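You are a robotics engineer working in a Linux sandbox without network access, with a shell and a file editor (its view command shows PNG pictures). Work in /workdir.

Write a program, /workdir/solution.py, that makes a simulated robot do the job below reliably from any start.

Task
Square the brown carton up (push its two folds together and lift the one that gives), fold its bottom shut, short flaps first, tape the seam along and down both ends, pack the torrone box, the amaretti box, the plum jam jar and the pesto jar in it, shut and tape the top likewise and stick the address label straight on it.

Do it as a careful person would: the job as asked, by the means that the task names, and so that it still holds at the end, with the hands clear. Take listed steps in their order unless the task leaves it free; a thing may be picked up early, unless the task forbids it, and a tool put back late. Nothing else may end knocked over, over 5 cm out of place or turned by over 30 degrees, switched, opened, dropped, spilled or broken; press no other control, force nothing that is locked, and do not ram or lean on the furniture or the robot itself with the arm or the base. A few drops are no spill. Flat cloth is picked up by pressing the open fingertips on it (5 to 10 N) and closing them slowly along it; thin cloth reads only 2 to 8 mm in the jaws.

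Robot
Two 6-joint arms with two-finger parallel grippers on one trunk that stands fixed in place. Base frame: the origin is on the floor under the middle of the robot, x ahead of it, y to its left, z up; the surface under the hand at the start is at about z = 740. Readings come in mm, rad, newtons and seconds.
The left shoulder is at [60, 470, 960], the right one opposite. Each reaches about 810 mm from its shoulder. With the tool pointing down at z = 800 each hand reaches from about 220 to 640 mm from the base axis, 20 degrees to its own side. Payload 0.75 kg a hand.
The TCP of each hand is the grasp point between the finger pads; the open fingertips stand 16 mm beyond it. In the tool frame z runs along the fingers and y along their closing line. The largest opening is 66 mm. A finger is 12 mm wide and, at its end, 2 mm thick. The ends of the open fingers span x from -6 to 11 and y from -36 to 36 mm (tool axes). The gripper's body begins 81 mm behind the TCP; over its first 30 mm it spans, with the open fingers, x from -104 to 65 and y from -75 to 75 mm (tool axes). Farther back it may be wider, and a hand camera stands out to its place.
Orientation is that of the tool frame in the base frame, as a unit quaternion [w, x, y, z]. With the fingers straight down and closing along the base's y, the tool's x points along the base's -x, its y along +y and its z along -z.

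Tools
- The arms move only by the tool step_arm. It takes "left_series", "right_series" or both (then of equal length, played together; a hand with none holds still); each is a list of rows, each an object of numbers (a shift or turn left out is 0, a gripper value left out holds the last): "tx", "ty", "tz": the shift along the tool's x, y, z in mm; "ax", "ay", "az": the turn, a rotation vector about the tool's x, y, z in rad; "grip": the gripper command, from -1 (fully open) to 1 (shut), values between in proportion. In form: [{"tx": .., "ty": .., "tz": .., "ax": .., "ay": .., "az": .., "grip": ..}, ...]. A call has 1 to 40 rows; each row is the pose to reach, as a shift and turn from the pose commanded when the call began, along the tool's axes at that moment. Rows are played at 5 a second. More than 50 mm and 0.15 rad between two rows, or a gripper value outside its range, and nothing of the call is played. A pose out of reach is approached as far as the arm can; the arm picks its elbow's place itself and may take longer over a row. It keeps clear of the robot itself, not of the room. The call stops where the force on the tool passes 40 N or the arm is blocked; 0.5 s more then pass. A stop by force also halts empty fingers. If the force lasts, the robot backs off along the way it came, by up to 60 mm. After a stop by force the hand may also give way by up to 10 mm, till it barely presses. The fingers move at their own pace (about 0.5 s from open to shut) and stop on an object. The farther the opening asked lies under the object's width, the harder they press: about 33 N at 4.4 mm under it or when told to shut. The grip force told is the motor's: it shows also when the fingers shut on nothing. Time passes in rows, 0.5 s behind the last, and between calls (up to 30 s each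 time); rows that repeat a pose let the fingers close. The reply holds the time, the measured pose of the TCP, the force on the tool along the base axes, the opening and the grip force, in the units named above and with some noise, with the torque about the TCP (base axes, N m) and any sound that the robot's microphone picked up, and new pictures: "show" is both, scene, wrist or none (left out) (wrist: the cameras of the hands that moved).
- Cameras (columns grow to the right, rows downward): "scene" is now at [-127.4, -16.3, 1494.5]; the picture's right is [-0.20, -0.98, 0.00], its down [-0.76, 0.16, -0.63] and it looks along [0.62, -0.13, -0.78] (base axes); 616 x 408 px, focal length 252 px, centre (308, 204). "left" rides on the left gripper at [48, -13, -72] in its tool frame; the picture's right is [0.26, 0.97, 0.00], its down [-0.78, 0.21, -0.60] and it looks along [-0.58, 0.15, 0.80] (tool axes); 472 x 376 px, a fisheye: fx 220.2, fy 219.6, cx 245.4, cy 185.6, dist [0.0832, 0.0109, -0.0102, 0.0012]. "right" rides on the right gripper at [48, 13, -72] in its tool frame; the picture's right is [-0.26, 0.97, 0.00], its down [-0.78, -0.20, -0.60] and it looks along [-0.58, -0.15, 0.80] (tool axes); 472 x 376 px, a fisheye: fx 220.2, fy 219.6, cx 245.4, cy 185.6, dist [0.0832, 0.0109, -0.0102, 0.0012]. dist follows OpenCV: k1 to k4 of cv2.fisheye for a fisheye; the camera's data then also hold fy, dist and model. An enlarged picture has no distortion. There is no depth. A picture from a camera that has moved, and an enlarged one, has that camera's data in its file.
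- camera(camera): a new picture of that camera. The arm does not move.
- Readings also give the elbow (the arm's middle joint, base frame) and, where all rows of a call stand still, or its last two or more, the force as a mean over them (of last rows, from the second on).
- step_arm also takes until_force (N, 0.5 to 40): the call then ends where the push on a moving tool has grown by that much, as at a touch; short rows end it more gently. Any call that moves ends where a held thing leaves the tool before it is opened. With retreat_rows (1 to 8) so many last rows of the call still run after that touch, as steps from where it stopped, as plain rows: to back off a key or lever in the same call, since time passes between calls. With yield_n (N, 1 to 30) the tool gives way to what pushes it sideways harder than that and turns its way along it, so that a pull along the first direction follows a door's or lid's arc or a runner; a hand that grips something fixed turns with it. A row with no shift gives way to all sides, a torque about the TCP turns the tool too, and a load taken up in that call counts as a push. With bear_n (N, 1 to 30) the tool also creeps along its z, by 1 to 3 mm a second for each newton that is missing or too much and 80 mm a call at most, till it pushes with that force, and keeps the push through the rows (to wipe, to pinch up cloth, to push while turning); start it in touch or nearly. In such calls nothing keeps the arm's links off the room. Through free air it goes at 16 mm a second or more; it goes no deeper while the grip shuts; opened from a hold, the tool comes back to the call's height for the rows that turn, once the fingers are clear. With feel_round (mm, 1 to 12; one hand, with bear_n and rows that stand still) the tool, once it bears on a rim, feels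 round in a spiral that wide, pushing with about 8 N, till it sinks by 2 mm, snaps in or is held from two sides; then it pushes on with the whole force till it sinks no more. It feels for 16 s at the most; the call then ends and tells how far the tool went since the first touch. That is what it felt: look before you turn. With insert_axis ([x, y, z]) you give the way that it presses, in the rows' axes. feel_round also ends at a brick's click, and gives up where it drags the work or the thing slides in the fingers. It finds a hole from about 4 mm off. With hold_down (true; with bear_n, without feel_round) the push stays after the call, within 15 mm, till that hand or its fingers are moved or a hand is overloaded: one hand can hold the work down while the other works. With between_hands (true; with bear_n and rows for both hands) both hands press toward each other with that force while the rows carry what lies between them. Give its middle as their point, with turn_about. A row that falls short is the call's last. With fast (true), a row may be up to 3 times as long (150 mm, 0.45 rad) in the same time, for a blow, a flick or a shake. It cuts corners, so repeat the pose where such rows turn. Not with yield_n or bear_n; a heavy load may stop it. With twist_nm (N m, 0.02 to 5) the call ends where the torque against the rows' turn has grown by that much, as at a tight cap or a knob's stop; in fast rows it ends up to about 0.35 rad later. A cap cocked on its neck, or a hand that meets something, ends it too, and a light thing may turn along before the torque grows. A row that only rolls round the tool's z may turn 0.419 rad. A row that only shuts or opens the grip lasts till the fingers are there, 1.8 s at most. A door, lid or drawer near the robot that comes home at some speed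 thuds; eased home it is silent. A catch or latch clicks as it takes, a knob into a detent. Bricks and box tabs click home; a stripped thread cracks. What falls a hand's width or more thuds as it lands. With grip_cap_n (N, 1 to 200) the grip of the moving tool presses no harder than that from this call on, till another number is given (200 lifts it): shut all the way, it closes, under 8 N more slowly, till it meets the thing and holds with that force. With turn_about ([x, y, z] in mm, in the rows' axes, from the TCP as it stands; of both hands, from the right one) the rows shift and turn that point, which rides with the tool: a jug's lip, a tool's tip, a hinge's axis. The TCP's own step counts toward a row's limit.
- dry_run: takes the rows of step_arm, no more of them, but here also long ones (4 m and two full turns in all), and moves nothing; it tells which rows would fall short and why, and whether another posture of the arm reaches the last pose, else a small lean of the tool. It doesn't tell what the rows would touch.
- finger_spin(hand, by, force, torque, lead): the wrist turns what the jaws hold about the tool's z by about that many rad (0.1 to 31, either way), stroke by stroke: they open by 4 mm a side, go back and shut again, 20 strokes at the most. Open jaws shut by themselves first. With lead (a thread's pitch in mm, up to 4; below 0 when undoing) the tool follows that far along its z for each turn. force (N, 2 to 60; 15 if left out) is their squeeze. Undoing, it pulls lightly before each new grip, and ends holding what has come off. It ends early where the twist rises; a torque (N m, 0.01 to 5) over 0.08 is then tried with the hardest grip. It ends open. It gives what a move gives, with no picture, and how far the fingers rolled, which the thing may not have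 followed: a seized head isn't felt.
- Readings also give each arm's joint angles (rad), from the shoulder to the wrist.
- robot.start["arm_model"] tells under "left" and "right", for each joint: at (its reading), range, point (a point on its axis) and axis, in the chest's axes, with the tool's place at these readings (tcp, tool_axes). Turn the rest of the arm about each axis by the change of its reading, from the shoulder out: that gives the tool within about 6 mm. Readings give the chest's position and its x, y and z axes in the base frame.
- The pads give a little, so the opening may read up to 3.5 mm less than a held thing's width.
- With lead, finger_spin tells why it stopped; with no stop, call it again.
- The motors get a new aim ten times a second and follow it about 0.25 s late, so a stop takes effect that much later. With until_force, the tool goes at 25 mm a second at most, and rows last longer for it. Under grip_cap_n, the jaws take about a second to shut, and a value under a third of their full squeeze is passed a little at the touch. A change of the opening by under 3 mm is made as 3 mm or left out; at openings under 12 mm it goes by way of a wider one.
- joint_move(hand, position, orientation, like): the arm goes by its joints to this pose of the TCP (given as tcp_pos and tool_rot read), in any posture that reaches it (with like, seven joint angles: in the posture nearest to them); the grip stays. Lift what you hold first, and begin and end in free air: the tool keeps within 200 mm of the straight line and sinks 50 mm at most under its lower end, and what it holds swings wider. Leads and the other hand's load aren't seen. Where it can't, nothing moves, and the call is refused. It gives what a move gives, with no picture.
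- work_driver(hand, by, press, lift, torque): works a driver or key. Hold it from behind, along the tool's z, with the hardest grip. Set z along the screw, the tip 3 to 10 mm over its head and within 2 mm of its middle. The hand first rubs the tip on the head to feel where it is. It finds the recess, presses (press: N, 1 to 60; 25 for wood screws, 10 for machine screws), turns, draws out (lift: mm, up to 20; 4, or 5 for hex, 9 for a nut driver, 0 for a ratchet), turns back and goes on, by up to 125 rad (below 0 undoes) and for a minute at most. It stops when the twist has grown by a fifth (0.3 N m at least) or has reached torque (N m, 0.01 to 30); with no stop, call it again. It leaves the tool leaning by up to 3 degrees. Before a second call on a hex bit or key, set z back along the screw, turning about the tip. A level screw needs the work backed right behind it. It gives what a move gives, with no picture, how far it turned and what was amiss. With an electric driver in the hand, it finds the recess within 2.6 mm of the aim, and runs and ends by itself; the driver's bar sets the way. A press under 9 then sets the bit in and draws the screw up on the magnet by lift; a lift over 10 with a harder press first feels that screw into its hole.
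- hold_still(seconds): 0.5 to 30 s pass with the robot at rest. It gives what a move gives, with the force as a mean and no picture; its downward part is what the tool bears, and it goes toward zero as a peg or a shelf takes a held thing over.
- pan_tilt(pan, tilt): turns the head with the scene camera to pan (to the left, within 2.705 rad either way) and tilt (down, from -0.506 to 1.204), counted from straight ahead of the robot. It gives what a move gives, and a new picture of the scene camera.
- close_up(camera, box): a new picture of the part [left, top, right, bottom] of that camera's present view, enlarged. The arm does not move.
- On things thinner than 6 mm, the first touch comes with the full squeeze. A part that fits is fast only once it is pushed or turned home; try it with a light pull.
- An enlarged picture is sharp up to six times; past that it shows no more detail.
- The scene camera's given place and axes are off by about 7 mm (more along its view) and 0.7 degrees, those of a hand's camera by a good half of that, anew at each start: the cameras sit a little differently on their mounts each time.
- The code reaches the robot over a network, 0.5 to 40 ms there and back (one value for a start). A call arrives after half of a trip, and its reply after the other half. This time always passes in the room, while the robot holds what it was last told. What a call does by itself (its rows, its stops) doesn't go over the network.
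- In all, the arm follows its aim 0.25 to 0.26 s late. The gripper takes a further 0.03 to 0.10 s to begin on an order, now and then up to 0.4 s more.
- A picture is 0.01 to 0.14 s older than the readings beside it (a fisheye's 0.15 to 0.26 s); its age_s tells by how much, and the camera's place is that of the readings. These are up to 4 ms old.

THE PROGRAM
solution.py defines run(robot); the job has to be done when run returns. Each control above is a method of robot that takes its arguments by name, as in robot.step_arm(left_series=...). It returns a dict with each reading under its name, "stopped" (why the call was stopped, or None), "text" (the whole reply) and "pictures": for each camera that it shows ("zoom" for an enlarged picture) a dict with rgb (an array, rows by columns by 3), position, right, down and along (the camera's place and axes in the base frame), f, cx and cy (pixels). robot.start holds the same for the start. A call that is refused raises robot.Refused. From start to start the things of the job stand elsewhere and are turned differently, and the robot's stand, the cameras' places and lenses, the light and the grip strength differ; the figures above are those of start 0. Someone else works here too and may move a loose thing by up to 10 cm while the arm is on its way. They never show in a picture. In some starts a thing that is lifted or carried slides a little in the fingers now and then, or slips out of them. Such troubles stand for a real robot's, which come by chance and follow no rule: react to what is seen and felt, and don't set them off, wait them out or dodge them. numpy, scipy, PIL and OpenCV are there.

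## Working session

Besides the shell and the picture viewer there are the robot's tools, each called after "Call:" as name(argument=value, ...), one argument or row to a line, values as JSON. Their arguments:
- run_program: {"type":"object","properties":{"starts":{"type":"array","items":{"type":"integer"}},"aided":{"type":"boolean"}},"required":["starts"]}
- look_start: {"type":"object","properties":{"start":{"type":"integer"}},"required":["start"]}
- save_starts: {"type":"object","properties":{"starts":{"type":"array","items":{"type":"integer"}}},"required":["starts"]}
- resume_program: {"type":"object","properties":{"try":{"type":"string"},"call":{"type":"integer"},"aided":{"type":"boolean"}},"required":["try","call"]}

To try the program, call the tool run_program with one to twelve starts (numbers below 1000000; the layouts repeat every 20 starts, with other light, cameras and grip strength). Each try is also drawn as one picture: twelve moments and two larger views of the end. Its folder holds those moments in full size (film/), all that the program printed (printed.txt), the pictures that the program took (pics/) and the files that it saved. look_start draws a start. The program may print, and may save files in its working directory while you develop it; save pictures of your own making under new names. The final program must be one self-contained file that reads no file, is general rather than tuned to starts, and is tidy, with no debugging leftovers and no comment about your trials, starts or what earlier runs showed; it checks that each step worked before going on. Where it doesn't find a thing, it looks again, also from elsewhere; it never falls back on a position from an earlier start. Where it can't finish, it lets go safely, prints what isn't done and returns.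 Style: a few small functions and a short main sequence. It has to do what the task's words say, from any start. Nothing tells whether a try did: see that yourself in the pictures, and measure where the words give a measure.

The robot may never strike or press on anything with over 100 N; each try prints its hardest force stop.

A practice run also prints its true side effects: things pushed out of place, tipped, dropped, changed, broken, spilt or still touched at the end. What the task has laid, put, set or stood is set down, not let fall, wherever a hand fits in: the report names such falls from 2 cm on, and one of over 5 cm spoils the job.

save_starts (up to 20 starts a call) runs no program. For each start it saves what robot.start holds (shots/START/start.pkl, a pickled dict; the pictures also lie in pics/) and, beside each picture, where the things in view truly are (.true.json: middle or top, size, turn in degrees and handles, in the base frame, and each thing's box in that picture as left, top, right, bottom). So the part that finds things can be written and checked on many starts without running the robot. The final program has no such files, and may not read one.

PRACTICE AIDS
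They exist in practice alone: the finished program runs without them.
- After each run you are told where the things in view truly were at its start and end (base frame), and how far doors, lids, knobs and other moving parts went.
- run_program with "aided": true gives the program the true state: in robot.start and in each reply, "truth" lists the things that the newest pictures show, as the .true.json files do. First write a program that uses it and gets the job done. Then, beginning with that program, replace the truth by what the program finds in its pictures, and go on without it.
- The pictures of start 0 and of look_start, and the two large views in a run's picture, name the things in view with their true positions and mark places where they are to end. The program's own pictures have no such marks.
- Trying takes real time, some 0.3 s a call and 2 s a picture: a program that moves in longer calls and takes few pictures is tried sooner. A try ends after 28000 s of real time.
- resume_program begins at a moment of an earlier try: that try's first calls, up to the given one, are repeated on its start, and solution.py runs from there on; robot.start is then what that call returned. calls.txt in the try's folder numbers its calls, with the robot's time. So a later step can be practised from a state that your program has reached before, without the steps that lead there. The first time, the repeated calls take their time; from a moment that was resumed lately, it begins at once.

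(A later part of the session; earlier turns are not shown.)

```bash
cd /workdir; cat src/p5.py src/p6.py; cat dev/harness.py
```

```text
# ------------------------------------------------------------------------------------------------------ the robot

REST = vec(0, -0.1, 1.75, 0, 1.45, 0)
HEAD = -0.1, 0.9


class Rig:
    """The robot with what it knows: moves its arms and finds things."""

    def __init__(self, robot):
        self.robot = robot
        self.arms = self.left, self.right = Arm('left', robot.start), Arm('right', robot.start)
        self.head_errors, self.head_view, self.balance = np.zeros(6), None, {}
        self.carton, self.gun, self.label, self.leaflet = Carton(), Gun(), Label(), Leaflet()
        self.goods = [Box('torrone box', is_blue, (130, 45, 30)), Box('amaretti box', is_orange, (110, 55, 36)),
                      Jar('plum jam jar', is_lid, (54, 54, 60)), Jar('pesto jar', is_lid, (54, 54, 60))]

    def call(self, control, **arguments):
        reply = getattr(self.robot, control)(**arguments)
        for arm in self.arms:
            arm.read(reply)
        return reply

    def wait(self, seconds):
        self.call('hold_still', seconds=seconds)

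    def grip(self, arms, width, force=200):
        rows = [{'grip': 1 - width / 33}]
        self.call('step_arm', grip_cap_n=force, **{arm.name + '_series': rows for arm in arms})

    def play(self, paths, speed=180, turn=35, touch=False):
        """Moves the hands together in straight lines through their poses; with touch they may end up pressing."""
        steps = subdivide([[arm.pose if arm.aim is None else arm.aim, *path] for arm, path in paths.items()],
                          speed / 5, turn / 5)
        plans = [arm.plan(poses) for arm, poses in zip(paths, steps)]
        tcps = [plan.tcps[:1] + rows for plan, rows in zip(plans, subdivide([plan.tcps for plan in plans], 48, 8))]
        for first in range(0, len(tcps[0]) - 1, 40):
            stopped = self.call('step_arm', **{arm.name + '_series': rows_from(poses[first], poses[first + 1:first + 41])
                                               for arm, poses in zip(paths, tcps)})['stopped']
            if stopped:
                break
        for arm, plan in zip(paths, plans):
            arm.aim, arm.command, arm.heading = plan[1:]
            if stopped:
                arm.command = arm.q + arm.lead(arm.q, 0)
            if stopped or not touch:
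                arm.note_free()
        check(not stopped, f'a move was stopped ({stopped})')

    def reach(self, paths, slack=12, **pace):
        """As play, but goes on till the hands have really arrived."""
        self.play(paths, **pace)
        for _ in range(2):
            misses = {arm: distance(arm.pose, path[-1]) for arm, path in paths.items()}
            check(max(misses.values(), default=0) < slack, 'a hand is held up')
            paths = {arm: path[-1:] for arm, path in paths.items() if misses[arm] > 1.2}
            if paths:
                self.play(paths, **pace)

    def things(self):
        return [thing for thing in (self.carton, self.gun, self.label, self.leaflet, *self.goods)
                if thing.x is not None and thing not in (self.left.held, self.right.held)]

    def solids(self, *spared):
        return [part for thing in self.things() if thing not in spared for part in thing.solid(thing.x)]

    def obstacles(self, *spared):
        return [TABLE_TOP, TRUNK, *self.solids(*spared)]

    def other(self, arm):
        return self.right if arm is self.left else self.left

    def clearance(self, arm, track, parts):
        bodies = [arm.body(q) for q in track]
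        points, thickness = (np.concatenate(values) for values in zip(*bodies))
        return (gaps(points, parts) - thickness).min()

    def room(self, paths, *spared):
        """How near the arms come to things along these paths; -inf where they cannot follow them."""
        least, parts = np.inf, [TRUNK, *self.solids(*spared)]
        for arm, path in paths.items():
            track = arm.track(path)
            if track is None:
                return -np.inf
            least = min(least, self.clearance(arm, track, parts), self.clearance(arm, track, [TABLE_TOP]) + 20)
        return least

    def both(self, path_of):
        return {arm: path_of(arm.side) for arm in self.arms}

    def route(self, arm, goal):
        """A way through free air for the joints: straight, else with the arm raised, else past its rest."""
        parts, start = self.obstacles() + self.other(arm).parts(), arm.q
        needed = min(25, self.clearance(arm, [start, goal], parts) - 3)
        lifts = [vec(0, lift, 0, 0, 0, 0) for lift in (0.15, 0.3, 0.5)]
        rests = [np.r_[REST[:3], q[3:]] for q in (start, goal)]
        vias = [[], *([start - lift] for lift in lifts), *([goal - lift] for lift in lifts),
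                *([start - lift, goal - lift] for lift in lifts), rests,
                *([start - lift, *rests, goal - lift] for lift in lifts)]
        for via in vias:
            track = np.concatenate([np.linspace(a, b, 2 + int(norm(b - a) / 0.08))
                                    for a, b in pairwise([start, *via, goal])])
            if arm.slack(track[1:]).min() > 0 and self.clearance(arm, track, parts) >= needed:
                return [*via, goal]
        raise Trouble(f'the {arm.name} arm has no free way')

    def swing(self, arm, goal, limit=1.3):
        """Turns the joints evenly to the goal, in pieces so short that the robot takes no way of its own."""
        count = int(np.ceil(np.abs((goal - arm.q) * (1, 1, 1, 1, 1, 0.5)).max() / limit - 0.02))
        for q in np.linspace(arm.q, goal, count + 1)[1:]:
            command = q + arm.lead(q, np.sign(q - arm.q))
            tcp = arm.tcp(command)
            try:
                stopped = self.call('joint_move', hand=arm.name, position=tcp[:3, 3].tolist(),
                                    orientation=np.roll(Rotation.from_matrix(tcp[:3, :3]).as_quat(), 1).tolist(),
                                    like=np.insert(command, 2, 0).tolist())['stopped']
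            except self.robot.Refused as refusal:
                check(limit > 0.4, f'the robot refused a move ({refusal})')
                return self.swing(arm, goal, limit / 2)
            arm.command = command
            arm.note_free()
            check(not stopped, f'a move was stopped ({stopped})')

    def travel_to(self, arm, goal):
        for q in self.route(arm, goal):
            self.swing(arm, q)

    def travel(self, paths):
        """Takes each hand to its first pose, in a posture from which it can follow the others."""
        for arm, path in paths.items():
            track = arm.track(path)
            check(track is not None, f'the {arm.name} arm cannot reach its work')
            self.travel_to(arm, track[0])

    def rest(self, *arms):
        for arm in arms or self.arms:
            self.travel_to(arm, REST)

    def picture(self, camera, data, fix):
        """The first picture of each camera sets its white balance, by the table."""
        if camera not in self.balance:
            colours = Picture(data, fix).from_above(span(280, 600, 8), span(-600, 350, 8))
            table = np.median(colours[(warmth(colours) < -0.12) & (colours[..., 2] > 70)], 0)
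            self.balance[camera] = TABLE_COLOUR / table * table.mean() / TABLE_COLOUR.mean()
        return Picture(data, fix, self.balance[camera])

    def head_fix(self, errors):
        told = self.head_view.told
        return told @ at(*errors[:3]) @ turned(*errors[3:]) @ inv(told)

    def turn_head(self, pan, tilt):
        self.head_view = self.picture('scene', self.call('pan_tilt', pan=pan, tilt=tilt)['pictures']['scene'], at())

    def overview(self):
        return self.picture('scene', self.robot.camera(camera='scene')['pictures']['scene'],
                            self.head_fix(self.head_errors))

    def zoom(self, points, margin):
        """An enlarged picture from the head that takes in these points with a margin round them."""
        view = Picture(self.head_view.data, self.head_fix(self.head_errors))
        pixels, frame = view.pixels(points), vec(*view.data['rgb'].shape[1::-1])
        margin = margin * view.data['f'] / norm(points.mean(0) - view.eye)
        half = frame * np.clip(((np.ptp(pixels, axis=0) / 2 + margin) / frame).max(), 1 / 12, 0.5)
        middle = np.clip((pixels.min(0) + pixels.max(0)) / 2, half, frame - half)
        box = np.r_[middle - half, middle + half].round().astype(int).tolist()
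        return self.picture('scene', self.robot.close_up(camera='scene', box=box)['pictures']['zoom'],
                            self.head_fix(self.head_errors))

    def hand_view(self, arm):
        data = self.robot.camera(camera=arm.name)['pictures'][arm.name]
        return self.picture(arm.name, data, arm.camera_fix(arm.q, arm.errors))

    def measure(self, thing, x, picture):
        """Fits the thing from x on in a picture, and takes the result over if the picture bears it out."""
        hidden_by = [TRUNK, *self.left.parts(), *self.right.parts(), *thing.screens(x)]
        try:
            x, share = fit(thing.visible, x, thing.spread, [picture], thing.style, hidden_by)
        except Trouble:
            return False
        if share >= thing.enough:
            thing.x = x
        return share >= thing.enough

    def search(self, thing, picture, x, region, turns):
        """The likeliest state of the thing in a region, leaving out where other things are."""
        places = grid(*(span(*ends, thing.style.step * 1.25) for ends in region))
        places = places[gaps(np.c_[places, np.full(len(places), TABLE + 10)], self.solids(thing)) > 15]
        places = places[thing.likely(picture, places)] if len(places) else places
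        trials = [np.r_[turn, variant] for turn in turns for variant in thing.variants(x)]
        return sweep(picture, thing.visible, trials, places, thing.style) if len(places) else x

    def look_near(self, thing, x, arm=None):
        """Looks for the thing close to x, from the head or from a hand."""
        picture = self.hand_view(arm) if arm else self.zoom(corners(thing.visible(x)), 50)
        turns = [0] if len(thing.turns) == 1 else x[2] + span(-12, 12, 4)
        return self.measure(thing, self.search(thing, picture, x, x[:2, None] + (-30, 30), turns), picture)

    def look_round(self, thing):
        """Looks for the thing round where it last was, then wherever it may be."""
        picture, x = self.overview(), thing.first_guess() if thing.x is None else thing.x
        near = [] if thing.x is None else [(x[:2, None] + (-140, 140), x[2] + vec(*thing.turns))]
        return any(self.look_near(thing, self.search(thing, picture, x, region, turns))
                   for region, turns in [*near, (thing.region, thing.turns)])

    def find(self, thing):
        """Finds the thing; if need be with the head turned elsewhere. Returns how far it is from where it was."""
        before = thing.x
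        found = before is not None and self.look_near(thing, before) or self.look_round(thing)
        if not found:
            self.turn_head(np.arctan2(np.mean(thing.region[1]), 550), 1.0)
            found = self.look_round(thing)
            self.turn_head(*HEAD)
        check(found, f'the {thing.name} is not to be seen')
        return np.inf if before is None else norm(thing.x[:2] - before[:2]) + abs(thing.x[2] - before[2])


# ----------------------------------------------------------------------------------------------------- the survey

ARM_ERRORS = vec(1.2, 0.6, 0.6, 4, 2.5, 1.5, 5, 5, 4, 0.5, 0.5, 3, 3, 6, 0.3, 0.3, 0.3)
HEAD_ERRORS = vec(4, 4, 14, 0.5, 0.5, 0.5)


def viewpoints(rig, arm, target, count):
    """Postures, as unlike as possible, in which the hand's camera looks at the target."""
    options = []
    low, high = (-70, -70, -180, 0, -180, 270), (70, 70, 180, 55, 180, 470)
    for x, y, side, slant, roll, back in np.random.default_rng(0).uniform(low, high, (900, 6)):
        pose = at(*target + (x, y, 0)) @ rz(side) @ ry(slant) @ DOWN @ rz(roll) @ at(z=-back) @ ry(17) @ at(-45, 0, 88)
        if len(options) < 5 * count and pose[2, 3] > 900 and pose[0, 3] > 230:
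            options += [q for q in arm.postures(pose) if q[4] > 0.3 and abs(q[3]) < 1.8 and arm.slack(q) > 0.3
                        and rig.clearance(arm, [q], rig.obstacles()) > 50]
    chosen = [arm.q]
    for _ in range(count):
        chosen.append(max(options, key=lambda q: norm((q - chosen) * (3, 2, 2, 1.5, 1.5, 0.7), axis=1).min()))
    return sorted(chosen[1:], key=lambda q: q[5])


def gather_views(rig):
    """Pictures of the flat carton: both halves from the head, and many from each hand, with its arm and joints."""
    points = corners(rig.carton.solid(rig.carton.x))
    along = apply(inv(rig.carton.pose), points)[:, 1]
    views = [(None, None, rig.zoom(points[half], 40)) for half in (along > -125, along < -35)]
    for arm in rig.arms:
        for q in viewpoints(rig, arm, points.mean(0), 12):
            rig.travel_to(arm, q)
            rig.wait(0.5)
            views.append((arm, arm.q, rig.hand_view(arm)))
        rig.rest(arm)
    return views


def calibrate(rig, views):
    """Fits the errors of both arms and of all cameras, so that the views agree on where the carton lies."""
    carton = rig.carton

    def unpack(x):
        errors = {None: x[3:9], rig.left: x[9:26], rig.right: x[26:]}
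        fixes = [arm.camera_fix(q, errors[arm]) if arm else rig.head_fix(errors[None]) for arm, q, _ in views]
        return carton.solid(np.r_[x[:3], carton.x[3:]]), [fix @ view[2].told for fix, view in zip(fixes, views)]

    def misses(x):
        parts, poses = unpack(x)
        return 2 * np.concatenate([plane_misses(pose, parts, *planes) for pose, planes in zip(poses, found)])

    x = prior = np.r_[carton.x[:3], np.zeros(40)]
    for reach in (32, 20, 10, 5, 3):
        parts, poses = unpack(x)
        for (_, _, picture), pose in zip(views, poses):
            picture.pose = pose
        found = [edge_planes(view[2], parts, reach, carton.style._replace(inner_reach=0)) for view in views]
        x = robust_solve(misses, x, prior, np.r_[30, 30, 5, HEAD_ERRORS, ARM_ERRORS, ARM_ERRORS], reach / 2)
    carton.x[:3], rig.head_errors, rig.left.errors, rig.right.errors = np.split(x, (3, 9, 26))
    agreeing = [np.sum(np.abs(plane_misses(pose, parts, *planes)) < 2) > 40 for pose, planes in zip(poses, found)]
    check(np.mean(agreeing) > 0.9, 'the views of the flat carton do not agree')


def table_edges(rig):
    """x of the table's near edge, as far as the trunk lets it be seen, and y of its right and left edges."""
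    picture, xs, ys = rig.overview(), span(180, 330, 3), span(-1100, 700, 4)
    near = xs[np.argmax(is_table(picture.from_above(xs, span(-650, 340, 6))).mean(1) > 0.3)]
    seen = ys[is_table(picture.from_above(span(290, 620, 6), ys)).mean(0) > 0.3]
    return near if near > 238 else 195, seen[0], seen[-1]


def tell_jars_apart(rig):
    """The plum jam has a golden lid, the pesto a silver one; the rim shows it even where the top glares."""
    def rim_warmth(x):
        rim = apply(spot(*x), [apply(rz(turn), (22, 0, 54)) for turn in span(0, 350, 10)])
        return np.nanmean(warmth(rig.zoom(rim, 50).colours(rim[None])))

    plum, pesto = rig.goods[2:]
    pesto.x, plum.x = sorted((plum.x, pesto.x), key=rim_warmth)


def choose_places(rig):
    """Where to open, pack and tape the carton: on the table, near the robot and within reach of both arms."""
    x = np.clip(rig.edges[0] + 95, 325, 355)
    rig.opening_place = spot(x + 5, min(-170, rig.label.x[1] - 280))
    rig.packing_place = spot(x, 30 - 0.6 * (360 - x))
    rig.taping_place = spot(np.clip(rig.edges[0] + 120, 335, 380), -198, 27)


def survey(rig):
    rig.rest()
    rig.turn_head(*HEAD)
    rig.find(rig.carton)
    rig.find(rig.leaflet)
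    calibrate(rig, gather_views(rig))
    check(rig.find(rig.carton) < 5, 'the carton was moved while it was measured')
    for thing in (rig.leaflet, rig.gun, rig.label, *rig.goods):
        rig.find(thing)
    tell_jars_apart(rig)
    rig.edges, rig.gun_home = table_edges(rig), rig.gun.pose
    choose_places(rig)


"""dev wrapper round sol.py: logs calls, pictures and checkpoints; can begin at a checkpoint"""
import sys,os,pickle,shutil,traceback,time,glob,numpy as np,cv2
sys.path.insert(0,'/workdir/dev')
import sol
np.set_printoptions(precision=1,suppress=True,linewidth=220)
def say(*a):
    with open('say.txt','a') as f: print(*a,file=f)
class Log:
    def __init__(s,robot,n=0):
        s.r=robot; s.start=robot.start; s.Refused=robot.Refused; s.f=open('log.pkl','wb'); s.n=n; s.T={}; s.fresh=[]; s.t=0; s.put('start',{},robot.start)
    def put(s,name,kw,r):
        d={k:v for k,v in r.items() if k!='pictures'}; s.t=r.get('time',s.t)
        if 'left_wrist_force' in r: s.last=d
        if r.get('pictures'):
            s.fresh=[]
            for t in r.get('truth',[]): k=t['name'].replace('brown carton','C'); s.T[k]=t; s.fresh.append(k)
        if r.get('stopped'): say('  !! stopped',s.n,r['stopped'][:70])
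        for k in r:
            if 'sound' in k or 'reach' in k: say('  !',s.n,k,str(r[k])[:150])
        pickle.dump((s.n,name,kw,d),s.f); s.f.flush()
    def __getattr__(s,name):
        def call(**kw):
            try: r=getattr(s.r,name)(**kw)
            except s.Refused as e: say('  !! refused',s.n,name,str(e)[:200]); raise
            s.n+=1; s.put(name,kw,r); return r
        return call
def readlog(run):
    out=[];f=open(run+'/log.pkl','rb')
    while True:
        try: out.append(pickle.load(f))
        except EOFError: return out
class Pack(pickle.Pickler):
    def persistent_id(s,o): return 'robot' if isinstance(o,Log) else None
    def reducer_override(s,o):
        if isinstance(o,sol.Style): return type(None),()
        if isinstance(o,sol.Picture): return repic,(o.data,o.pose,o.balance)
        return NotImplemented
def repic(data,pose,balance): p=sol.Picture(data,np.eye(4),balance); p.pose=pose; return p
class Unpack(pickle.Unpickler):
    def find_class(s,m,n):
        if m=='sol' and not hasattr(sol,n): return sol.Thing
        return super().find_class(m,n)
    def persistent_load(s,k): return s.robot
def load(f,robot=None):
    u=Unpack(open(f,'rb')); u.robot=robot; d=u.load(); rig=d['rig']
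    class R: start=pickle.load(open('/workdir/shots/0/start.pkl','rb'))
    new=sol.Rig(R)
    for k,v in new.__dict__.items():
        if k not in rig.__dict__: setattr(rig,k,v)
        for a,b in zip(*(([v],[getattr(rig,k)]) if not isinstance(v,(list,tuple)) else (v,getattr(rig,k)))):
            if isinstance(a,(sol.Thing,sol.Arm)):
                for kk,vv in a.__dict__.items(): b.__dict__.setdefault(kk,vv)
    return d
def dump(f,**d): Pack(open(f,'wb')).dump(d)
def wrap(owner,name,after=None,before=None):
    f=getattr(owner,name)
    def g(*a,**k):
        if before: before(*a,**k)
        r=f(*a,**k)
        if after: after(r,*a,**k)
        return r
    g.__name__=name; setattr(owner,name,g)
def mark(rig,tag):
    """a checkpoint that resume_program can begin from"""
    rig.wait(0.5); dump(f'ck_{tag}.pkl',rig=rig,n=rig.robot.n); say(f'== {tag} call {rig.robot.n} t {rig.robot.t:.0f} real {time.time()-T0:.0f}')
T0=time.time()
def begin(robot,ck=None):
    shutil.copy('/workdir/dev/sol.py','sol_used.py'); os.makedirs('shots',exist_ok=True); L=Log(robot)
    if ck: d=load(glob.glob(f"/workdir/runs/{ck[0]}*/ck_{ck[1]}.pkl")[0],L); rig=d['rig']; L.n=d['n']
    else: rig=sol.Rig(L)
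    def keep(p,rig,camera,data,fix):
        p.data['n']=L.n; d=dict(data); d['rgb']=cv2.imencode('.png',data['rgb'])[1]; hv=rig.head_view; rig.head_view=None
        dump(f'shots/{L.n:04d}.pkl',rig=rig,camera=camera,data=d,pose=p.pose,balance=p.balance,T={k:L.T[k] for k in L.fresh}); rig.head_view=hv
    if 'FAKE' not in os.environ: wrap(sol.Rig,'picture',keep)
    return rig
def shot(f):
    d=load(f); d['data']['rgb']=cv2.imdecode(d['data']['rgb'],1); d['pic']=repic(d['data'],d['pose'],d['balance']); return d
def overlay(pic,parts,col=(255,0,0),im=None,k=1,hidden=()):
    if im is None: im=cv2.resize(pic.data['rgb'],None,fx=k,fy=k,interpolation=cv2.INTER_CUBIC)
    for u in pic.pixels(sol.outline(parts,pic.eye,4,hidden).points): cv2.circle(im,tuple(np.clip((u*k-.5)*16,-1e5,1e5).astype(int)),10,col,-1,cv2.LINE_AA,4)
    return im
def true_of(th,T):
    """the true x of a thing as far as the truth list gives it"""
    from sol import vec,rz,apply,norm,wrapped
    if isinstance(th,sol.Carton):
        if 'C' not in T: return None
        c,yaw=vec(*T['C']['centre']),T['C']['yaw']+90
        if th.stance in('flat','lying'): return np.r_[c[:2],yaw]
        yaw=wrapped(yaw-th.x[2],180)+th.x[2]; return min((np.r_[c[:2]+s*apply(rz(yaw),(81.7,0,0))[:2],yaw] for s in(1,-1)),key=lambda x:norm(x-th.x[:3]))
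    if isinstance(th,sol.Gun):
        t=T.get('red tape gun'); return t and np.r_[apply(sol.at(*t['centre'])@rz(t['yaw']),(37.5,8.5,0))[:2],t['yaw']]
    if isinstance(th,sol.Label):
        t=T.get('address label'); return t and np.r_[t['centre'][:2],wrapped(t['yaw']+90-th.x[2],180)+th.x[2]]
    t=T.get(th.name)
    if isinstance(th,sol.Box) and t: return np.r_[t['centre'][:2],th.x[2] if isinstance(th,sol.Jar) else wrapped(t['yaw']-th.x[2],180)+th.x[2]]
def joints_of(T):
    ab=lambda n:''.join({'back':'k','bottom':'B'}.get(w,w[0]) for w in n.split()[1:-1])
    return ' '.join(f"{ab(n)}{t['now']:.0f}" for n,t in sorted(T.items()) if 'now' in t and abs(t['now'])>2.5)
def I(x): return '['+' '.join(f'{v:.0f}' for v in x)+']'
def watch(verbose=2):
    share=[0]; wrap(sol,'fit',lambda r,*a,**k:share.__setitem__(0,r[1]))
    def after(ok,rig,th,x,pic):
        L=rig.robot; T={k:L.T[k] for k in L.fresh}; t=true_of(th,T) if ok else None; e=None if t is None else th.x[:3]-t
        if th is rig.carton and th.stance=='flat' and e is not None: rig.gauge=e
        if not ok or verbose>1 or isinstance(th,sol.Carton) and th.stance!='flat' and verbose or e is not None and hasattr(rig,'gun_home') and np.abs(e-(0 if th is rig.carton else getattr(rig,'gauge',0))).max()>(7 if verbose else 99):
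            say(f"   {L.n} {'hand' if pic.data.get('model')=='fisheye' else 'head'} {th.name[:7]} {'' if ok else 'MISS '}{share[0]:.2f}",I(th.x if ok else x),'' if e is None else 'err'+I(e),joints_of(T) if isinstance(th,sol.Carton) else '')
    wrap(sol.Rig,'measure',after)
    wrap(sol,'back_off',before=lambda rig:say('   RETRY',rig.robot.n,repr(sys.exc_info()[1])[8:100],' '.join(f'{f.name}:{f.lineno}' for f in traceback.extract_tb(sys.exc_info()[2])[1:-1])))
def drive(robot,first=0,last=99,ck=None,retry=False,verbose=2,setup=None):
    """runs the steps first..last of the job, from the checkpoint after step first-1 of run ck"""
    rig=begin(robot,ck and (ck,str(first-1))); watch(verbose); setup and setup(rig)
    for k,(name,step,*a) in list(enumerate(sol.job(rig)))[first:last+1]:
        try: sol.insist(rig,step,*a) if retry else step(rig,*a)
        except Exception as e:
            say(f'FAIL {k} {repr(e)[:90]} call {rig.robot.n} @'+' '.join(f'{f.name}:{f.lineno}' for f in traceback.extract_tb(e.__traceback__)[1:])); rig.overview(); break
        mark(rig,str(k))
    return rig
def peek(rig,tag='',zoom=None,joints=False):
    """a picture, and what the truth says of the carton and where the hands are"""
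    c=rig.carton; L=rig.robot
    rig.zoom(sol.corners(c.solid(c.x)) if zoom is None else sol.vec(zoom),60 if zoom is None else 70); T={k:L.T[k] for k in L.fresh}; d=L.last
    say(' *',L.n,tag,'C',I(T['C']['centre']+[T['C']['yaw']+90]) if 'C' in T else '',joints_of(T) if joints else '',*[f"{a.name[0]}{I(a.pose[:3,3])}F{I(d[a.name+'_wrist_force'])}" for a in rig.arms])
```

```bash
cd /workdir; cat src/p8.py src/p9.py
```

```text
# ------------------------------------------------------------------------------------------------ goods and tools

HOVER = at(z=75)


def surface_points(parts, step=22):
    return np.concatenate([apply(pose, grid(*(span(-size, size, step) for size in half))) for pose, half, _ in parts])


def work_points(rig):
    """Points that the carton and the hands will pass before the goods are packed."""
    flats = [blend(rig.carton.pose, rig.opening_place, share) for share in span(0, 1, 0.34)]
    room = [block(flat, (-140, 140), (-278, 118), (10, 10)) for flat in flats]
    room.append(block(rig.packing_place, (-155, 155), (-200, 190), (20, 20)))
    hands = []
    for side in (-1, 1):
        hands += [on_flat(flat, side) for flat in flats]
        hands += [at_fold(rig.opening_place, side, 135 if side > 0 else -300, 5)]
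        hands += [clasp(axis, side, gap) for gap in (107, 150)
                  for axis in (rig.opening_place @ at(z=110), turning_goal(rig) @ ry(180))]
    return np.concatenate([surface_points(room), *(apply(hand, hand_points(60)) for hand in hands)])


def carrying(rig, thing, grasp, goal):
    """The way of the hand that takes the thing to the goal, as low as the other things allow."""
    start = thing.pose
    own = apply(inv(start), surface_points(thing.solid(thing.x), 28))
    for height in (2, 12) if thing is rig.gun else (14, 50, 78, 95):
        way = [at(z=height) @ blend(start, goal, share) for share in span(0, 1, 0.1)]
        if gaps(np.concatenate([apply(pose, own) for pose in way]), rig.solids(thing)).min() > 8:
            break
    return [HOVER @ start @ grasp, start @ grasp, way[0] @ grasp, way[-1] @ grasp, at(z=-1.5) @ goal @ grasp,
            HOVER @ goal @ grasp]


def roomiest(rig, arm, paths, *spared):
    """The first path along which the arm has enough room, or else the one with the most; and that room."""
    best = -np.inf, None
    for path in paths:
        best = max(best, (rig.room({arm: path}, *spared), path), key=lambda option: option[0])
        if best[0] > 14:
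            break
    return best


def take(rig, arm, thing, path):
    """Takes hold of the thing at the second pose of the path, looking again on the way down from the first."""
    before = thing.pose
    rig.grip([arm], thing.opening)
    rig.travel({arm: path})
    for height, slack in ((35, 12), (0, 6.5)):
        check(rig.look_near(thing, thing.x, arm) and near_enough(thing.pose, before, 15, 10),
              f'the {thing.name} was moved')
        grasp = thing.pose @ inv(before) @ path[1]
        rig.reach({arm: [at(z=height) @ grasp]}, slack, speed=70)
    rig.grip([arm], 0, thing.squeeze)
    check(abs(arm.width + 1 - thing.thickness) < 4.5, f'the {thing.name} is not in the fingers')
    arm.held, arm.load = thing, apply(inv(arm.pose), surface_points(thing.solid(thing.x), 40))
    return grasp


def release(rig, arm, width):
    arm.held, arm.load, arm.mass = None, np.zeros((0, 3)), 0.0
    rig.grip([arm], width)


def carry(rig, arm, thing, path):
    """Takes the thing up and sets it down again at the last pose but one."""
    grasp = take(rig, arm, thing, path)
    arm.mass = 0 if thing is rig.gun else thing.mass
    rig.play({arm: [at(z=path[2][2, 3] - path[1][2, 3]) @ grasp]}, speed=90)
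    rig.reach({arm: path[3:-2]}, speed=130)
    check(arm.width > thing.thickness - 6, f'the {thing.name} slipped out')
    rig.reach({arm: [at(z=min(8, path[-3][2, 3] - path[-2][2, 3])) @ path[-2]]}, speed=90)
    rig.play({arm: [path[-2]]}, speed=25, touch=True)
    check(arm.width > thing.thickness - 6, f'the {thing.name} slipped out')
    release(rig, arm, min(66, thing.thickness + 10))
    rig.play({arm: [path[-1]]}, speed=110)


def move_to(rig, arm, thing, goals):
    """Moves the thing to the first of the goals that the hand can take it to."""
    for goal in goals:
        room, path = roomiest(rig, arm, (carrying(rig, thing, grasp, goal) for grasp in thing.grasps(False)), thing)
        if room > -5:
            carry(rig, arm, thing, path)
            thing.put(goal)
            check(rig.look_near(thing, thing.x, arm), f'the {thing.name} is not where it was set down')
            return
    raise Trouble(f'the {thing.name} cannot be moved out of the way')


def grasping_room(rig, arm, thing, pose):
    return roomiest(rig, arm, ([HOVER @ pose @ grasp, pose @ grasp] for grasp in thing.grasps(False)), thing)[0]


def draw_out(rig, arm, thing):
    """Where there is no room for the fingers beside a thing, slides it clear with the fingertips on its top."""
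    def clear(goal):
        parts = thing.solid(np.r_[goal[:2, 3], thing.x[2]])
        return gaps(surface_points(parts), rig.solids(thing)).min() > 6 and grasping_room(rig, arm, thing, goal) > 14

    def path(turn):
        tips = at(z=thing.size[2]) @ rz(turn) @ DOWN
        start, end = thing.pose @ tips, goal @ tips
        return [HOVER @ start, at(z=10) @ start, at(z=-6) @ start, at(z=-6) @ end, HOVER @ end]

    if grasping_room(rig, arm, thing, thing.pose) > 4:
        return
    goals = (thing.pose @ rz(turn) @ at(y=shift) @ rz(-turn) for shift in (35, 50, 70) for turn in (0, 180, 45, 135, -45, -135))
    goal = next(filter(clear, goals), None)
    check(goal is not None, f'there is no room for the fingers beside the {thing.name}')
    rig.grip([arm], 0.3 * thing.size[0])
    way = roomiest(rig, arm, map(path, (90, -90)), thing)[1]
    rig.travel({arm: way})
    rig.reach({arm: way[1:2]})
    rig.play({arm: way[2:4]}, speed=30, touch=True)
    rig.play({arm: way[4:]})
    thing.put(goal)
    check(rig.look_near(thing, thing.x, arm), f'the {thing.name} did not slide along')


def waits_well(rig, arm, thing, x, busy, margin):
    """Whether the thing would be on the table there, out of the way and easy to take up."""
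    parts, (near, right, left) = thing.solid(x), rig.edges
    points = corners(parts)
    return (points[:, 0].min() > near - 20 + margin and right + margin < points[:, 1].min()
            and points[:, 1].max() < left - 1.5 * margin and gaps(busy, parts).min() > margin
            and gaps(surface_points(parts), rig.solids(thing)).min() > 2 * margin
            and any(rig.room({arm: [at(z=175) @ spot(*x) @ grasp, spot(*x) @ grasp]}, thing) > margin
                    for grasp in thing.grasps(True)))


def set_aside(rig, thing):
    """Moves a thing out of the way of the work, if it lies there."""
    arm, busy = rig.right if thing is rig.gun else rig.left, work_points(rig)
    rig.find(thing)
    if waits_well(rig, arm, thing, thing.x, busy, 6):
        return
    if thing is rig.gun:
        places = sorted(grid(span(430, 550, 30), span(-860, -520, 20), (0, 15)), key=lambda x: norm(x - thing.x))
    else:
        draw_out(rig, arm, thing)
        places = sorted(grid(span(250, 580, 15), span(190, 460, 15), [0] if isinstance(thing, Jar) else (0, 90)),
                        key=lambda x: -x[1] - 0.3 * x[0])
    move_to(rig, arm, thing, (spot(*x) for x in places if waits_well(rig, arm, thing, x, busy, 14)))


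def make_room(rig):
    for thing in (rig.gun, *sorted(rig.goods, key=lambda thing: (isinstance(thing, Jar), thing.x[0]))):
        set_aside(rig, thing)


def pack(rig, thing, place):
    """Sets the thing down at a place in the carton; the fingers close along the seam."""
    arm, carton = rig.left, rig.carton

    def path(grasp, turn):
        hand = at(z=grasp[2, 3]) @ rz(turn) @ DOWN
        start, entry, goal = thing.pose @ grasp, carton.pose @ at(y=90, z=172) @ hand, carton.pose @ place @ hand
        return [HOVER @ start, start, at(z=172) @ start, entry, at(z=118) @ goal, at(z=-1.5) @ goal, at(z=118) @ goal]

    rig.find(thing)
    rig.find(carton)
    room, way = roomiest(rig, arm, (path(*choice) for choice in product(thing.grasps(True), (0, 180))), thing, carton)
    check(room > -8, f'the hand cannot take the {thing.name} into the carton')
    carry(rig, arm, thing, way)
    thing.x = None
    rig.play({arm: [way[3], at(y=140) @ way[3]]})


def push_along(rig, start, end):
    """Pushes a packed box toward the left end with the shut fingers."""
    arm, way = rig.left, [rig.carton.pose @ at(y=y, z=z) @ DOWN for y, z in ((start, 175), (start, 29), (end, 29))]
    rig.grip([arm], 0)
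    rig.travel({arm: way})
    rig.reach({arm: way[:2]}, speed=120)
    rig.play({arm: way[2:]}, speed=40, touch=True)
    rig.play({arm: [at(y=-10) @ way[2], way[0], at(y=150) @ way[0]]})


# ------------------------------------------------------------------------------------------------ tape and label

UPRIGHT_GUN = axes((0, 0, -1), (0, -1, 0), (-1, 0, 0))
DROOP = 36


def lid_of(carton, place=None):
    """The middle of the shut carton's upper face."""
    return (carton.pose if place is None else place) @ inv(carton.pose) @ carton.middle(carton.x) @ at(z=LONG_WALL + CARD / 2)


def gun_in_hand(droop):
    return inv(rx(180)) @ ry(droop) @ inv(HANDLE)


def rolled(lid, y, z, lean):
    """The gun with its roller at this point over the seam, and its handle leaning ahead."""
    return lid @ at(0, y, z) @ rx(-lean) @ UPRIGHT_GUN


def tape_stroke(lid):
    """The gun's poses: to the right end; up it and along the seam; on and down the left end; cutting; away."""
    end = LENGTH / 2 + CARD
    legs = ([(-end - 70, 30, -55), (-end - 35, -52, -70)],
            [(-end + 3, -52, -70), (-end + 3, -8, -70), (-end + 1, 0, -50), (-end + 8, 3, -25), (-end + 40, 3, -10),
             (-15, 3, 0)],
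            [(end - 30, 3, 10), (end - 2, 3, 25), (end + 1, -4, 48), (end - 3, -16, 66), (end - 3, -52, 66)],
            [(end + 2, -52, 40)], [(end + 45, -45, 40), (end + 45, 50, 30)])
    return [[rolled(lid, *point) for point in leg] for leg in legs]


def holding_flaps(lid, z):
    return lid @ at(0, 80, z) @ rx(-38) @ rz(-90) @ DOWN


def holding_side(lid, z):
    return lid @ at(64, 85, z) @ ry(38) @ rx(-34) @ DOWN


def gun_rise(rig, place, angles):
    """The way of the hand while the gun at this place tips over its nose."""
    frame, nose = rig.gun.frame(np.r_[place[:2, 3], yaw_of(place)]), at(10, 0, -29)
    return [at(*(frame @ nose @ ry(angle) @ inv(nose) @ HANDLE)[:3, 3]) @ rz(yaw_of(place)) @ rx(180) for angle in angles]


def load_gun(rig, in_hand):
    rig.gun.in_hand, rig.right.mass = in_hand, rig.gun.mass
    rig.right.load = surface_points(Gun.red_parts(in_hand) + Gun.dull_parts(in_hand), 55)


def take_gun(rig):
    """Lifts the gun by its handle, and lets it hang till the fingers hold it."""
    arm, gun = rig.right, rig.gun
    rig.find(gun)
    rise = gun_rise(rig, gun.pose, span(0, 50, 10))
    take(rig, arm, gun, [HOVER @ rise[0], *rise])
    rig.play({arm: gun_rise(rig, gun.pose, span(10, 50, 10))}, speed=60, touch=True)
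    rig.play({arm: [at(z=70) @ arm.aim]}, speed=60)
    load_gun(rig, gun_in_hand(DROOP))


def measure_gun(rig):
    """Finds how the gun sits in the hand."""
    arm, gun, before = rig.right, rig.gun, rig.gun.in_hand

    def in_hand(x):
        return before @ HANDLE @ at(*x[:3]) @ turned(*x[3:]) @ inv(HANDLE)

    check(arm.width > gun.thickness - 6, 'the tape gun slipped out')
    frame = arm.pose @ before
    pictures = [rig.hand_view(arm), rig.zoom(corners(Gun.red_parts(frame)), 40)]
    x, share = fit(lambda x: Gun.red_parts(arm.pose @ in_hand(x)), np.zeros(6), vec(4, 1, 4, 0.5, 5, 1), pictures,
                   gun.style, arm.parts()[:-3] + Gun.dull_parts(frame), (20, 12, 6, 3, 2))
    check(share > 0.3, 'the tape gun is not as it should be in the hand')
    load_gun(rig, in_hand(x))


def lay_gun_down(rig):
    arm, gun = rig.right, rig.gun
    way = gun_rise(rig, gun.pose, span(50, 0, 10))
    rig.travel({arm: [at(z=60) @ way[0], *way]})
    rig.reach({arm: way[:1]}, speed=100)
    rig.play({arm: [*way[1:], at(z=-2) @ way[-1]]}, speed=50, touch=True)
    release(rig, arm, gun.opening)
    rig.play({arm: [HOVER @ way[-1]]}, speed=110)
    rig.rest(arm)


def tape_seam(rig):
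    """Runs the gun up the right end, along the seam and down the left end, while the left hand holds the carton."""
    carton, left, right = rig.carton, rig.left, rig.right

    def stroke():
        return [[pose @ inv(rig.gun.in_hand) for pose in leg] for leg in tape_stroke(lid_of(carton))]

    shift_carton(rig, rig.taping_place)
    take_gun(rig)
    rig.travel({right: sum(stroke(), [])})
    measure_gun(rig)
    rig.grip([left], 66)
    rig.travel({left: [holding_flaps(lid_of(carton), z) for z in (95, -16)]})
    check(rig.find(carton) < 15, 'the carton was moved')
    rig.reach({left: [holding_flaps(lid_of(carton), 70)]})
    rig.play({left: [holding_flaps(lid_of(carton), -16)]}, speed=50, touch=True)
    carton.x[4:] = 90
    rig.find(carton)
    check(min(carton.x[4:]) > 82, 'the flaps are not shut')
    lid, (come, first, second, cut, leave) = lid_of(carton), stroke()
    rig.reach({right: come})
    rig.play({right: first}, speed=30, turn=20, touch=True)
    rig.play({left: [holding_flaps(lid, 35)]})
    rig.grip([left], 0)
    rig.reach({left: [holding_side(lid, 25)]})
    rig.play({left: [holding_side(lid, -12)]}, speed=50, touch=True)
    rig.play({right: second + cut}, speed=30, turn=20, touch=True)
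    rig.play({right: leave}, speed=90)
    rig.play({left: [holding_side(lid, 25), at(40, 120, 90) @ holding_side(lid, 25)]})
    rig.rest(left)
    lay_gun_down(rig)


def pinching(pose, pitch):
    """A hand that points along the pose's x axis, this much downward, with one finger above the other."""
    return pose @ ry(pitch) @ axes((0, -1, 0), (0, 0, -1), (1, 0, 0))


def take_label(rig):
    arm, label = rig.left, rig.label

    def way(*points):
        return [pinching(label.pose @ at(x - 41, 0, LABEL_HEIGHT + z), 12) for x, z in points]

    rig.find(label)
    rig.grip([arm], 24)
    rig.travel({arm: way((-32, 110), (-30, 0), (0, 0), (0, 25), (-30, 160))})
    check(rig.find(label) < 15, 'the label was moved')
    rig.reach({arm: way((-30, 0))})
    rig.reach({arm: way((0, 0))}, speed=50)
    rig.grip([arm], 0)
    rig.play({arm: way((0, 25), (-30, 160))}, speed=60)


def stick_label(rig):
    """Lays the label on a long flap from its free end on, and presses it down."""
    carton, left, right = rig.carton, rig.left, rig.right

    def laying(*points):
        return [pinching(lid_of(carton) @ at(42, y, z) @ rz(-90), pitch) for y, z, pitch in points]

    def pressing(y, z):
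        return lid_of(carton) @ at(42, y, z) @ rx(15) @ SIDEWAYS

    take_label(rig)
    rig.grip([right], 36)
    rig.travel({left: laying((25, 110, 20), (41, 5, 28), (120, 80, 28)),
                right: [pressing(-150, 110), pressing(-45, -6), pressing(45, -6)]})
    rig.find(carton)
    rig.reach({left: laying((25, 75, 20))})
    rig.reach({left: laying((30, 45, 24))}, speed=30)
    rig.reach({left: laying((41, 6, 28))}, speed=30)
    rig.reach({right: [pressing(-40, 20)]})
    rig.play({right: [pressing(-40, -7)]}, speed=40, touch=True)
    rig.grip([left], 10)
    rig.play({left: laying((41, 9, 28), (85, 12, 28))}, speed=30)
    rig.play({left: laying((160, 80, 28))})
    for y in (-18, 4, 26, 48):
        rig.play({right: [at(z=17) @ right.aim, pressing(y, 10), pressing(y, -7)]}, speed=50, touch=True)
    rig.play({right: [pressing(48, 40), pressing(-100, 120)]})
    rig.rest()


def put_gun_back(rig):
    gun, home = rig.gun, rig.gun_home
    if gaps(surface_points(gun.solid(np.r_[home[:2, 3], yaw_of(home)])), rig.carton.solid(rig.carton.x)).min() < 40:
        shift_carton(rig, rig.packing_place)
    rig.find(gun)
    if not near_enough(gun.pose, home, 20, 10):
        move_to(rig, rig.right, gun, (home @ rz(turn) for turn in (0, 8, -8)))
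    check(near_enough(gun.pose, home, 25, 15), 'the tape gun is not back in its place')
    rig.rest()


# ---------------------------------------------------------------------------------------------------------- the job

def back_off(rig):
    for arm in rig.arms:
        rig.play({arm: [at(z=40) @ arm.pose @ at(z=-40)]})
    rig.rest()


def insist(rig, step, *arguments):
    for _ in range(3):
        try:
            return step(rig, *arguments)
        except Trouble:
            back_off(rig)
    return step(rig, *arguments)


def job(rig):
    """The steps in their order. In the carton the low boxes go to the ends, where the short flaps dip in."""
    torrone, amaretti, plum, pesto = rig.goods
    return [('survey the table', survey),
            ('make room to work', make_room),
            ('slide the flat carton clear', slide_flat),
            ('square the carton up', square_up),
            ('stand it on its head', stand_on_head),
            ('fold the short bottom flaps', fold_short_flaps),
            ('fold the long bottom flaps', fold_long_flaps),
            ('tape the bottom', tape_seam),
            ('turn the carton upright', turn_upright),
            ('spread the top flaps', spread_flaps),
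            ('pack the torrone box', pack, torrone, at(0, -53, 7)),
            ('pack the amaretti box', pack, amaretti, at(0, 50, 7)),
            ('push it to the end', push_along, 8, 48),
            ('pack the plum jam jar', pack, plum, at(38, 9, 3.5)),
            ('pack the pesto jar', pack, pesto, at(-38, 9, 3.5)),
            ('fold the short top flaps', fold_short_flaps),
            ('fold the long top flaps', fold_long_flaps),
            ('tape the top', tape_seam),
            ('stick the label on', stick_label),
            ('put the tape gun back', put_gun_back)]


def run(robot):
    rig = Rig(robot)
    steps = job(rig)
    for done, (_, step, *arguments) in enumerate(steps):
        try:
            insist(rig, step, *arguments)
        except Trouble as trouble:
            print(f'Stopped, as {trouble}. Not done: ' + '; '.join(name for name, *_ in steps[done:]) + '.')
            return
    print('The carton is packed, taped and labelled.')
```

```bash
cd /workdir; cat src/p4.py; python3 dev/calls.py 068_start6 229 247; cat dev/calls.py
```

```text
# -------------------------------------------------------------------------------------------------------- things

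LENGTH, WIDTH, CARD, FLAP = 230.0, 160.0, 3.5, 81.5
LONG_WALL, SHORT_WALL = 55.6, 52.0
NEAR, RIGHT, FAR, LEFT = range(4)
HUB, HANDLE = at(-104.5, 59.5), at(-182, 33.5, -6)
LABEL_HEIGHT = 75.0


class Thing:
    """Something on the table. Its state x begins with its place and its yaw.

    solid gives the room that it takes up, visible the parts to look for, screens those that may hide them.
    """
    spread = vec(30, 30, 15)
    enough = 0.4
    x = None

    def first_guess(self):
        return np.zeros(3)

    @property
    def pose(self):
        return spot(*self.x[:3])

    def put(self, pose):
        self.x = np.r_[pose[:2, 3], yaw_of(pose), self.x[3:]]

    def variants(self, x):
        return [x[3:]]

    def visible(self, x):
        return self.solid(x)

    def screens(self, x):
        return []

    def likely(self, picture, places):
        return np.full(len(places), True)


class Box(Thing):
    style = Style(off_table, is_table)
    turns = span(-90, 80, 10)
    region = (205, 700), (-220, 560)
    squeeze, opening, mass = 10, 66, 0.1
    grasp_height, grasp_turns = 19, (0, 180)

    def __init__(self, name, colour, size):
        self.name, self.colour, self.size = name, colour, vec(*size)

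    def solid(self, x):
        length, width, height = self.size
        return [block(spot(*x[:3]), (-length / 2, length / 2), (-width / 2, width / 2), (0, height))]

    @property
    def thickness(self):
        return self.size[1]

    def grasps(self, for_work):
        return [at(z=self.grasp_height) @ rz(turn) @ ry(lean) @ DOWN
                for lean in ([0] if for_work else [0, 25, -25]) for turn in self.grasp_turns]

    def top_colours(self, picture, places):
        points = np.c_[places, np.full(len(places), TABLE + self.size[2])]
        return picture.colours(points[:, None] + grid((-12, 0, 12), (-12, 0, 12), [0]))

    def likely(self, picture, places):
        return self.colour(self.top_colours(picture, places)).mean(1) > 0.3


class Jar(Box):
    spread, turns = vec(30, 30, 1e-3), [0]
    squeeze, thickness, mass = 15, 50, 0.15
    grasp_height, grasp_turns = 41, span(0, 330, 30)

    def solid(self, x):
        return [disc(spot(*x[:3]), 27, (0, 60))]

    def visible(self, x):
        return [disc(spot(*x[:3]), 23.5, (4, 60))]


class Label(Thing):
    """The label on its feeder; its x axis runs along it, away from the end that stands over the feeder's edge."""
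    name, style = 'label', Style(is_white)
    turns = span(-50, 50, 10)
    region = (400, 720), (-100, 350)

    def solid(self, x):
        return [block(spot(*x[:3]), (-33, 87), (-62, 62), (0, LABEL_HEIGHT))] + self.visible(x)

    def visible(self, x):
        return [block(spot(*x[:3]), (-57, 57), (-38, 38), (LABEL_HEIGHT, LABEL_HEIGHT + 0.2))]


class Leaflet(Thing):
    """The sheet that leans at the back of the table; its place is the middle of its foot."""
    name, style = 'leaflet', Style(is_lid, is_table, 10)
    turns = span(-15, 15, 5)
    region = (480, 840), (-480, 120)
    enough = 0.15

    def solid(self, x):
        return [block(spot(*x[:3]) @ ry(27), (0, 100), (-210, 210), (0, 297))]

    def visible(self, x):
        return [block(spot(*x[:3]) @ ry(27), (0, 2), (-210, 210), (0, 120))]


class Gun(Thing):
    """Its place is that of its hub. Its own frame lies in the roller, x from the handle to the roller, z to the hub."""
    name, style = 'tape gun', Style(is_red, None, 5, 20)
    turns = span(-50, 70, 6)
    region = (320, 700), (-820, -200)
    squeeze, opening, thickness, mass = 200, 45, 22, 0.3

    def frame(self, x):
        return spot(*x[:3]) @ at(z=29) @ inv(HUB)

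    def grasps(self, for_work):
        return [at(z=29) @ inv(HUB) @ HANDLE @ turn for turn in ([rx(180)] if for_work else [DOWN, rx(180)])]

    def solid(self, x):
        return self.dull_parts(self.frame(x)) + self.red_parts(self.frame(x))

    def visible(self, x):
        return self.red_parts(self.frame(x))

    def screens(self, x):
        return self.dull_parts(self.frame(x))

    @staticmethod
    def red_parts(frame):
        return [disc(frame @ HUB, 37, (24, 24.5)), block(frame, (-295, -166), (23, 44), (-18, 18))]

    @staticmethod
    def dull_parts(frame):
        return [disc(frame @ HUB, 54.5, (-25, 23.5)), disc(frame, 12, (-25, 25)),
                block(frame, (-170, 0), (-5, 45), (-29, -25))]


class Carton(Thing):
    """x goes on with the angle of its walls and those of its four upper flaps, counted inward from straight up.

    Lying, its place is the middle of the wall underneath; standing, it is its own middle, with y along the seam.
    """
    name, style = 'carton', Style(is_card, is_table, 8, 4)
    turns = span(-48, 48, 6)
    region = (260, 560), (-380, 80)
    enough = 0.45
    stance = 'flat'

    def first_guess(self):
        return vec(0, 0, 0, 2, 0, 0, 0, 0)

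    @property
    def spread(self):
        walls, flaps = {'flat': (1e-3, 1e-3), 'lying': (5, 1e-3), 'inverted': (3, 3), 'upright': (1e-3, 3)}[self.stance]
        return vec(30, 30, 15, walls, *[flaps] * 4)

    def variants(self, x):
        return [np.r_[angle, x[4:]] for angle in span(6, 86, 10)] if self.stance == 'lying' else [x[3:]]

    def middle(self, x):
        if self.stance in ('flat', 'lying'):
            return spot(*x[:3]) @ at(z=CARD) @ rx(-x[3]) @ at(y=-WIDTH / 2) @ rx(x[3]) @ ry(-90)
        return spot(*x[:3]) @ at(z=LONG_WALL + (FLAP if self.stance == 'inverted' else CARD / 2))

    def walls(self, x):
        """For each wall its half length and height, and its frame: x along it, y inward, z up."""
        side = apply(rz(x[3]), (0, -WIDTH / 2, 0))
        corners = [vec(0, end * LENGTH / 2, 0) + way * side for end, way in ((1, -1), (-1, -1), (-1, 1), (1, 1))]
        return [(norm(b - a) / 2, height, self.middle(x) @ at(*(a + b) / 2) @ rz(np.degrees(
            np.arctan2(*(b - a)[1::-1]))) @ at(y=-CARD / 2))
            for (a, b), height in zip(pairwise(corners + corners[:1]), [LONG_WALL, SHORT_WALL] * 2)]

    def solid(self, x):
        parts, card = [], (-CARD / 2, CARD / 2)
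        for (length, height, frame), angle in zip(self.walls(x), x[4:]):
            below = 90 if self.stance == 'upright' else 0
            parts += [block(frame, (-length - 1.5, length + 1.5), card, (-height, height))]
            parts += [block(hinge, (1.5 - length, length - 1.5), card, (0, FLAP)) for hinge in (
                frame @ at(z=height) @ rx(-angle), frame @ ry(180) @ at(z=height) @ rx(-below))]
        return parts


229 close_  
230 step_a l1[337 -17 819] F[4 -6 -3] w0 r1[328 -488 813] F[-0 0 -4] w0  
231 close_  
232 step_a l1[337 -17 819] F[5 -7 -4] w56 r1[328 -488 813] F[2 -0 -5] w56  
233 joint_ l0[330 -30 812] F[-4 6 2] w56  
234 joint_ l0[328 -39 807] F[-3 6 2] w56  
235 joint_ r0[322 -457 808] F[4 -2 -3] w56  
236 close_  
237 step_a l2[329 -40 763] F[1 -0 1] w56 r2[319 -457 762] F[0 -2 3] w56  
238 step_a l1[329 -39 761] F[4 -5 -0] w56 r1[319 -456 761] F[-4 1 2] w56  
239 step_a l1[328 -38 761] F[4 -6 -4] w56 r1[320 -456 762] F[-3 0 -3] w56  
240 step_a l4[327 -39 744] F[-7 11 10] w56 r4[321 -456 744] F[-7 -3 28] w57  
241 step_a r1[322 -458 751] F[2 -3 -6] w56  
242 step_a r2[320 -454 748] F[-0 -1 3] w56  
243 step_a r1[319 -453 748] F[1 -1 -4] w56  
244 step_a r1[322 -454 749] F[-0 0 0] w56  
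245 step_a l5[337 -46 743] F[-4 15 9] w56 r5[327 -448 748] F[4 -11 -3] w56  
246 step_a r17[323 -408 814] F[5 -2 -5] w56  
247 camera  
"""calls.py RUN FROM TO [arms] : believed fingertip places, forces and widths after each call"""
import sys; sys.path.insert(0,'/workdir/dev')
from harness import *
from sol import *
run=glob.glob('/workdir/runs/'+sys.argv[1])[0]; a,b=int(sys.argv[2]),int(sys.argv[3]); which=sys.argv[4] if len(sys.argv)>4 else 'lr'
rig=load(sorted(glob.glob(run+'/shots/*.pkl'))[-1])['rig']
for n,name,kw,d in readlog(run):
    if a<=n<=b:
        out=f"{n} {name[:6]}"
        if 'left_joint angles' in d:
            for arm in rig.arms:
                if arm.name[0] in which and (arm.name+'_series' in kw or kw.get('hand')==arm.name or name=='hold_still' or 'a' in which):
                    arm.read(d); out+=f" {arm.name[0]}{len(kw.get(arm.name+'_series',[]))}{I(arm.pose[:3,3])} F{I(d[arm.name+'_wrist_force'])} w{arm.width:.0f}"
        print(out,'STOP' if d.get('stopped') else '',d.get('sound','') or '')
```

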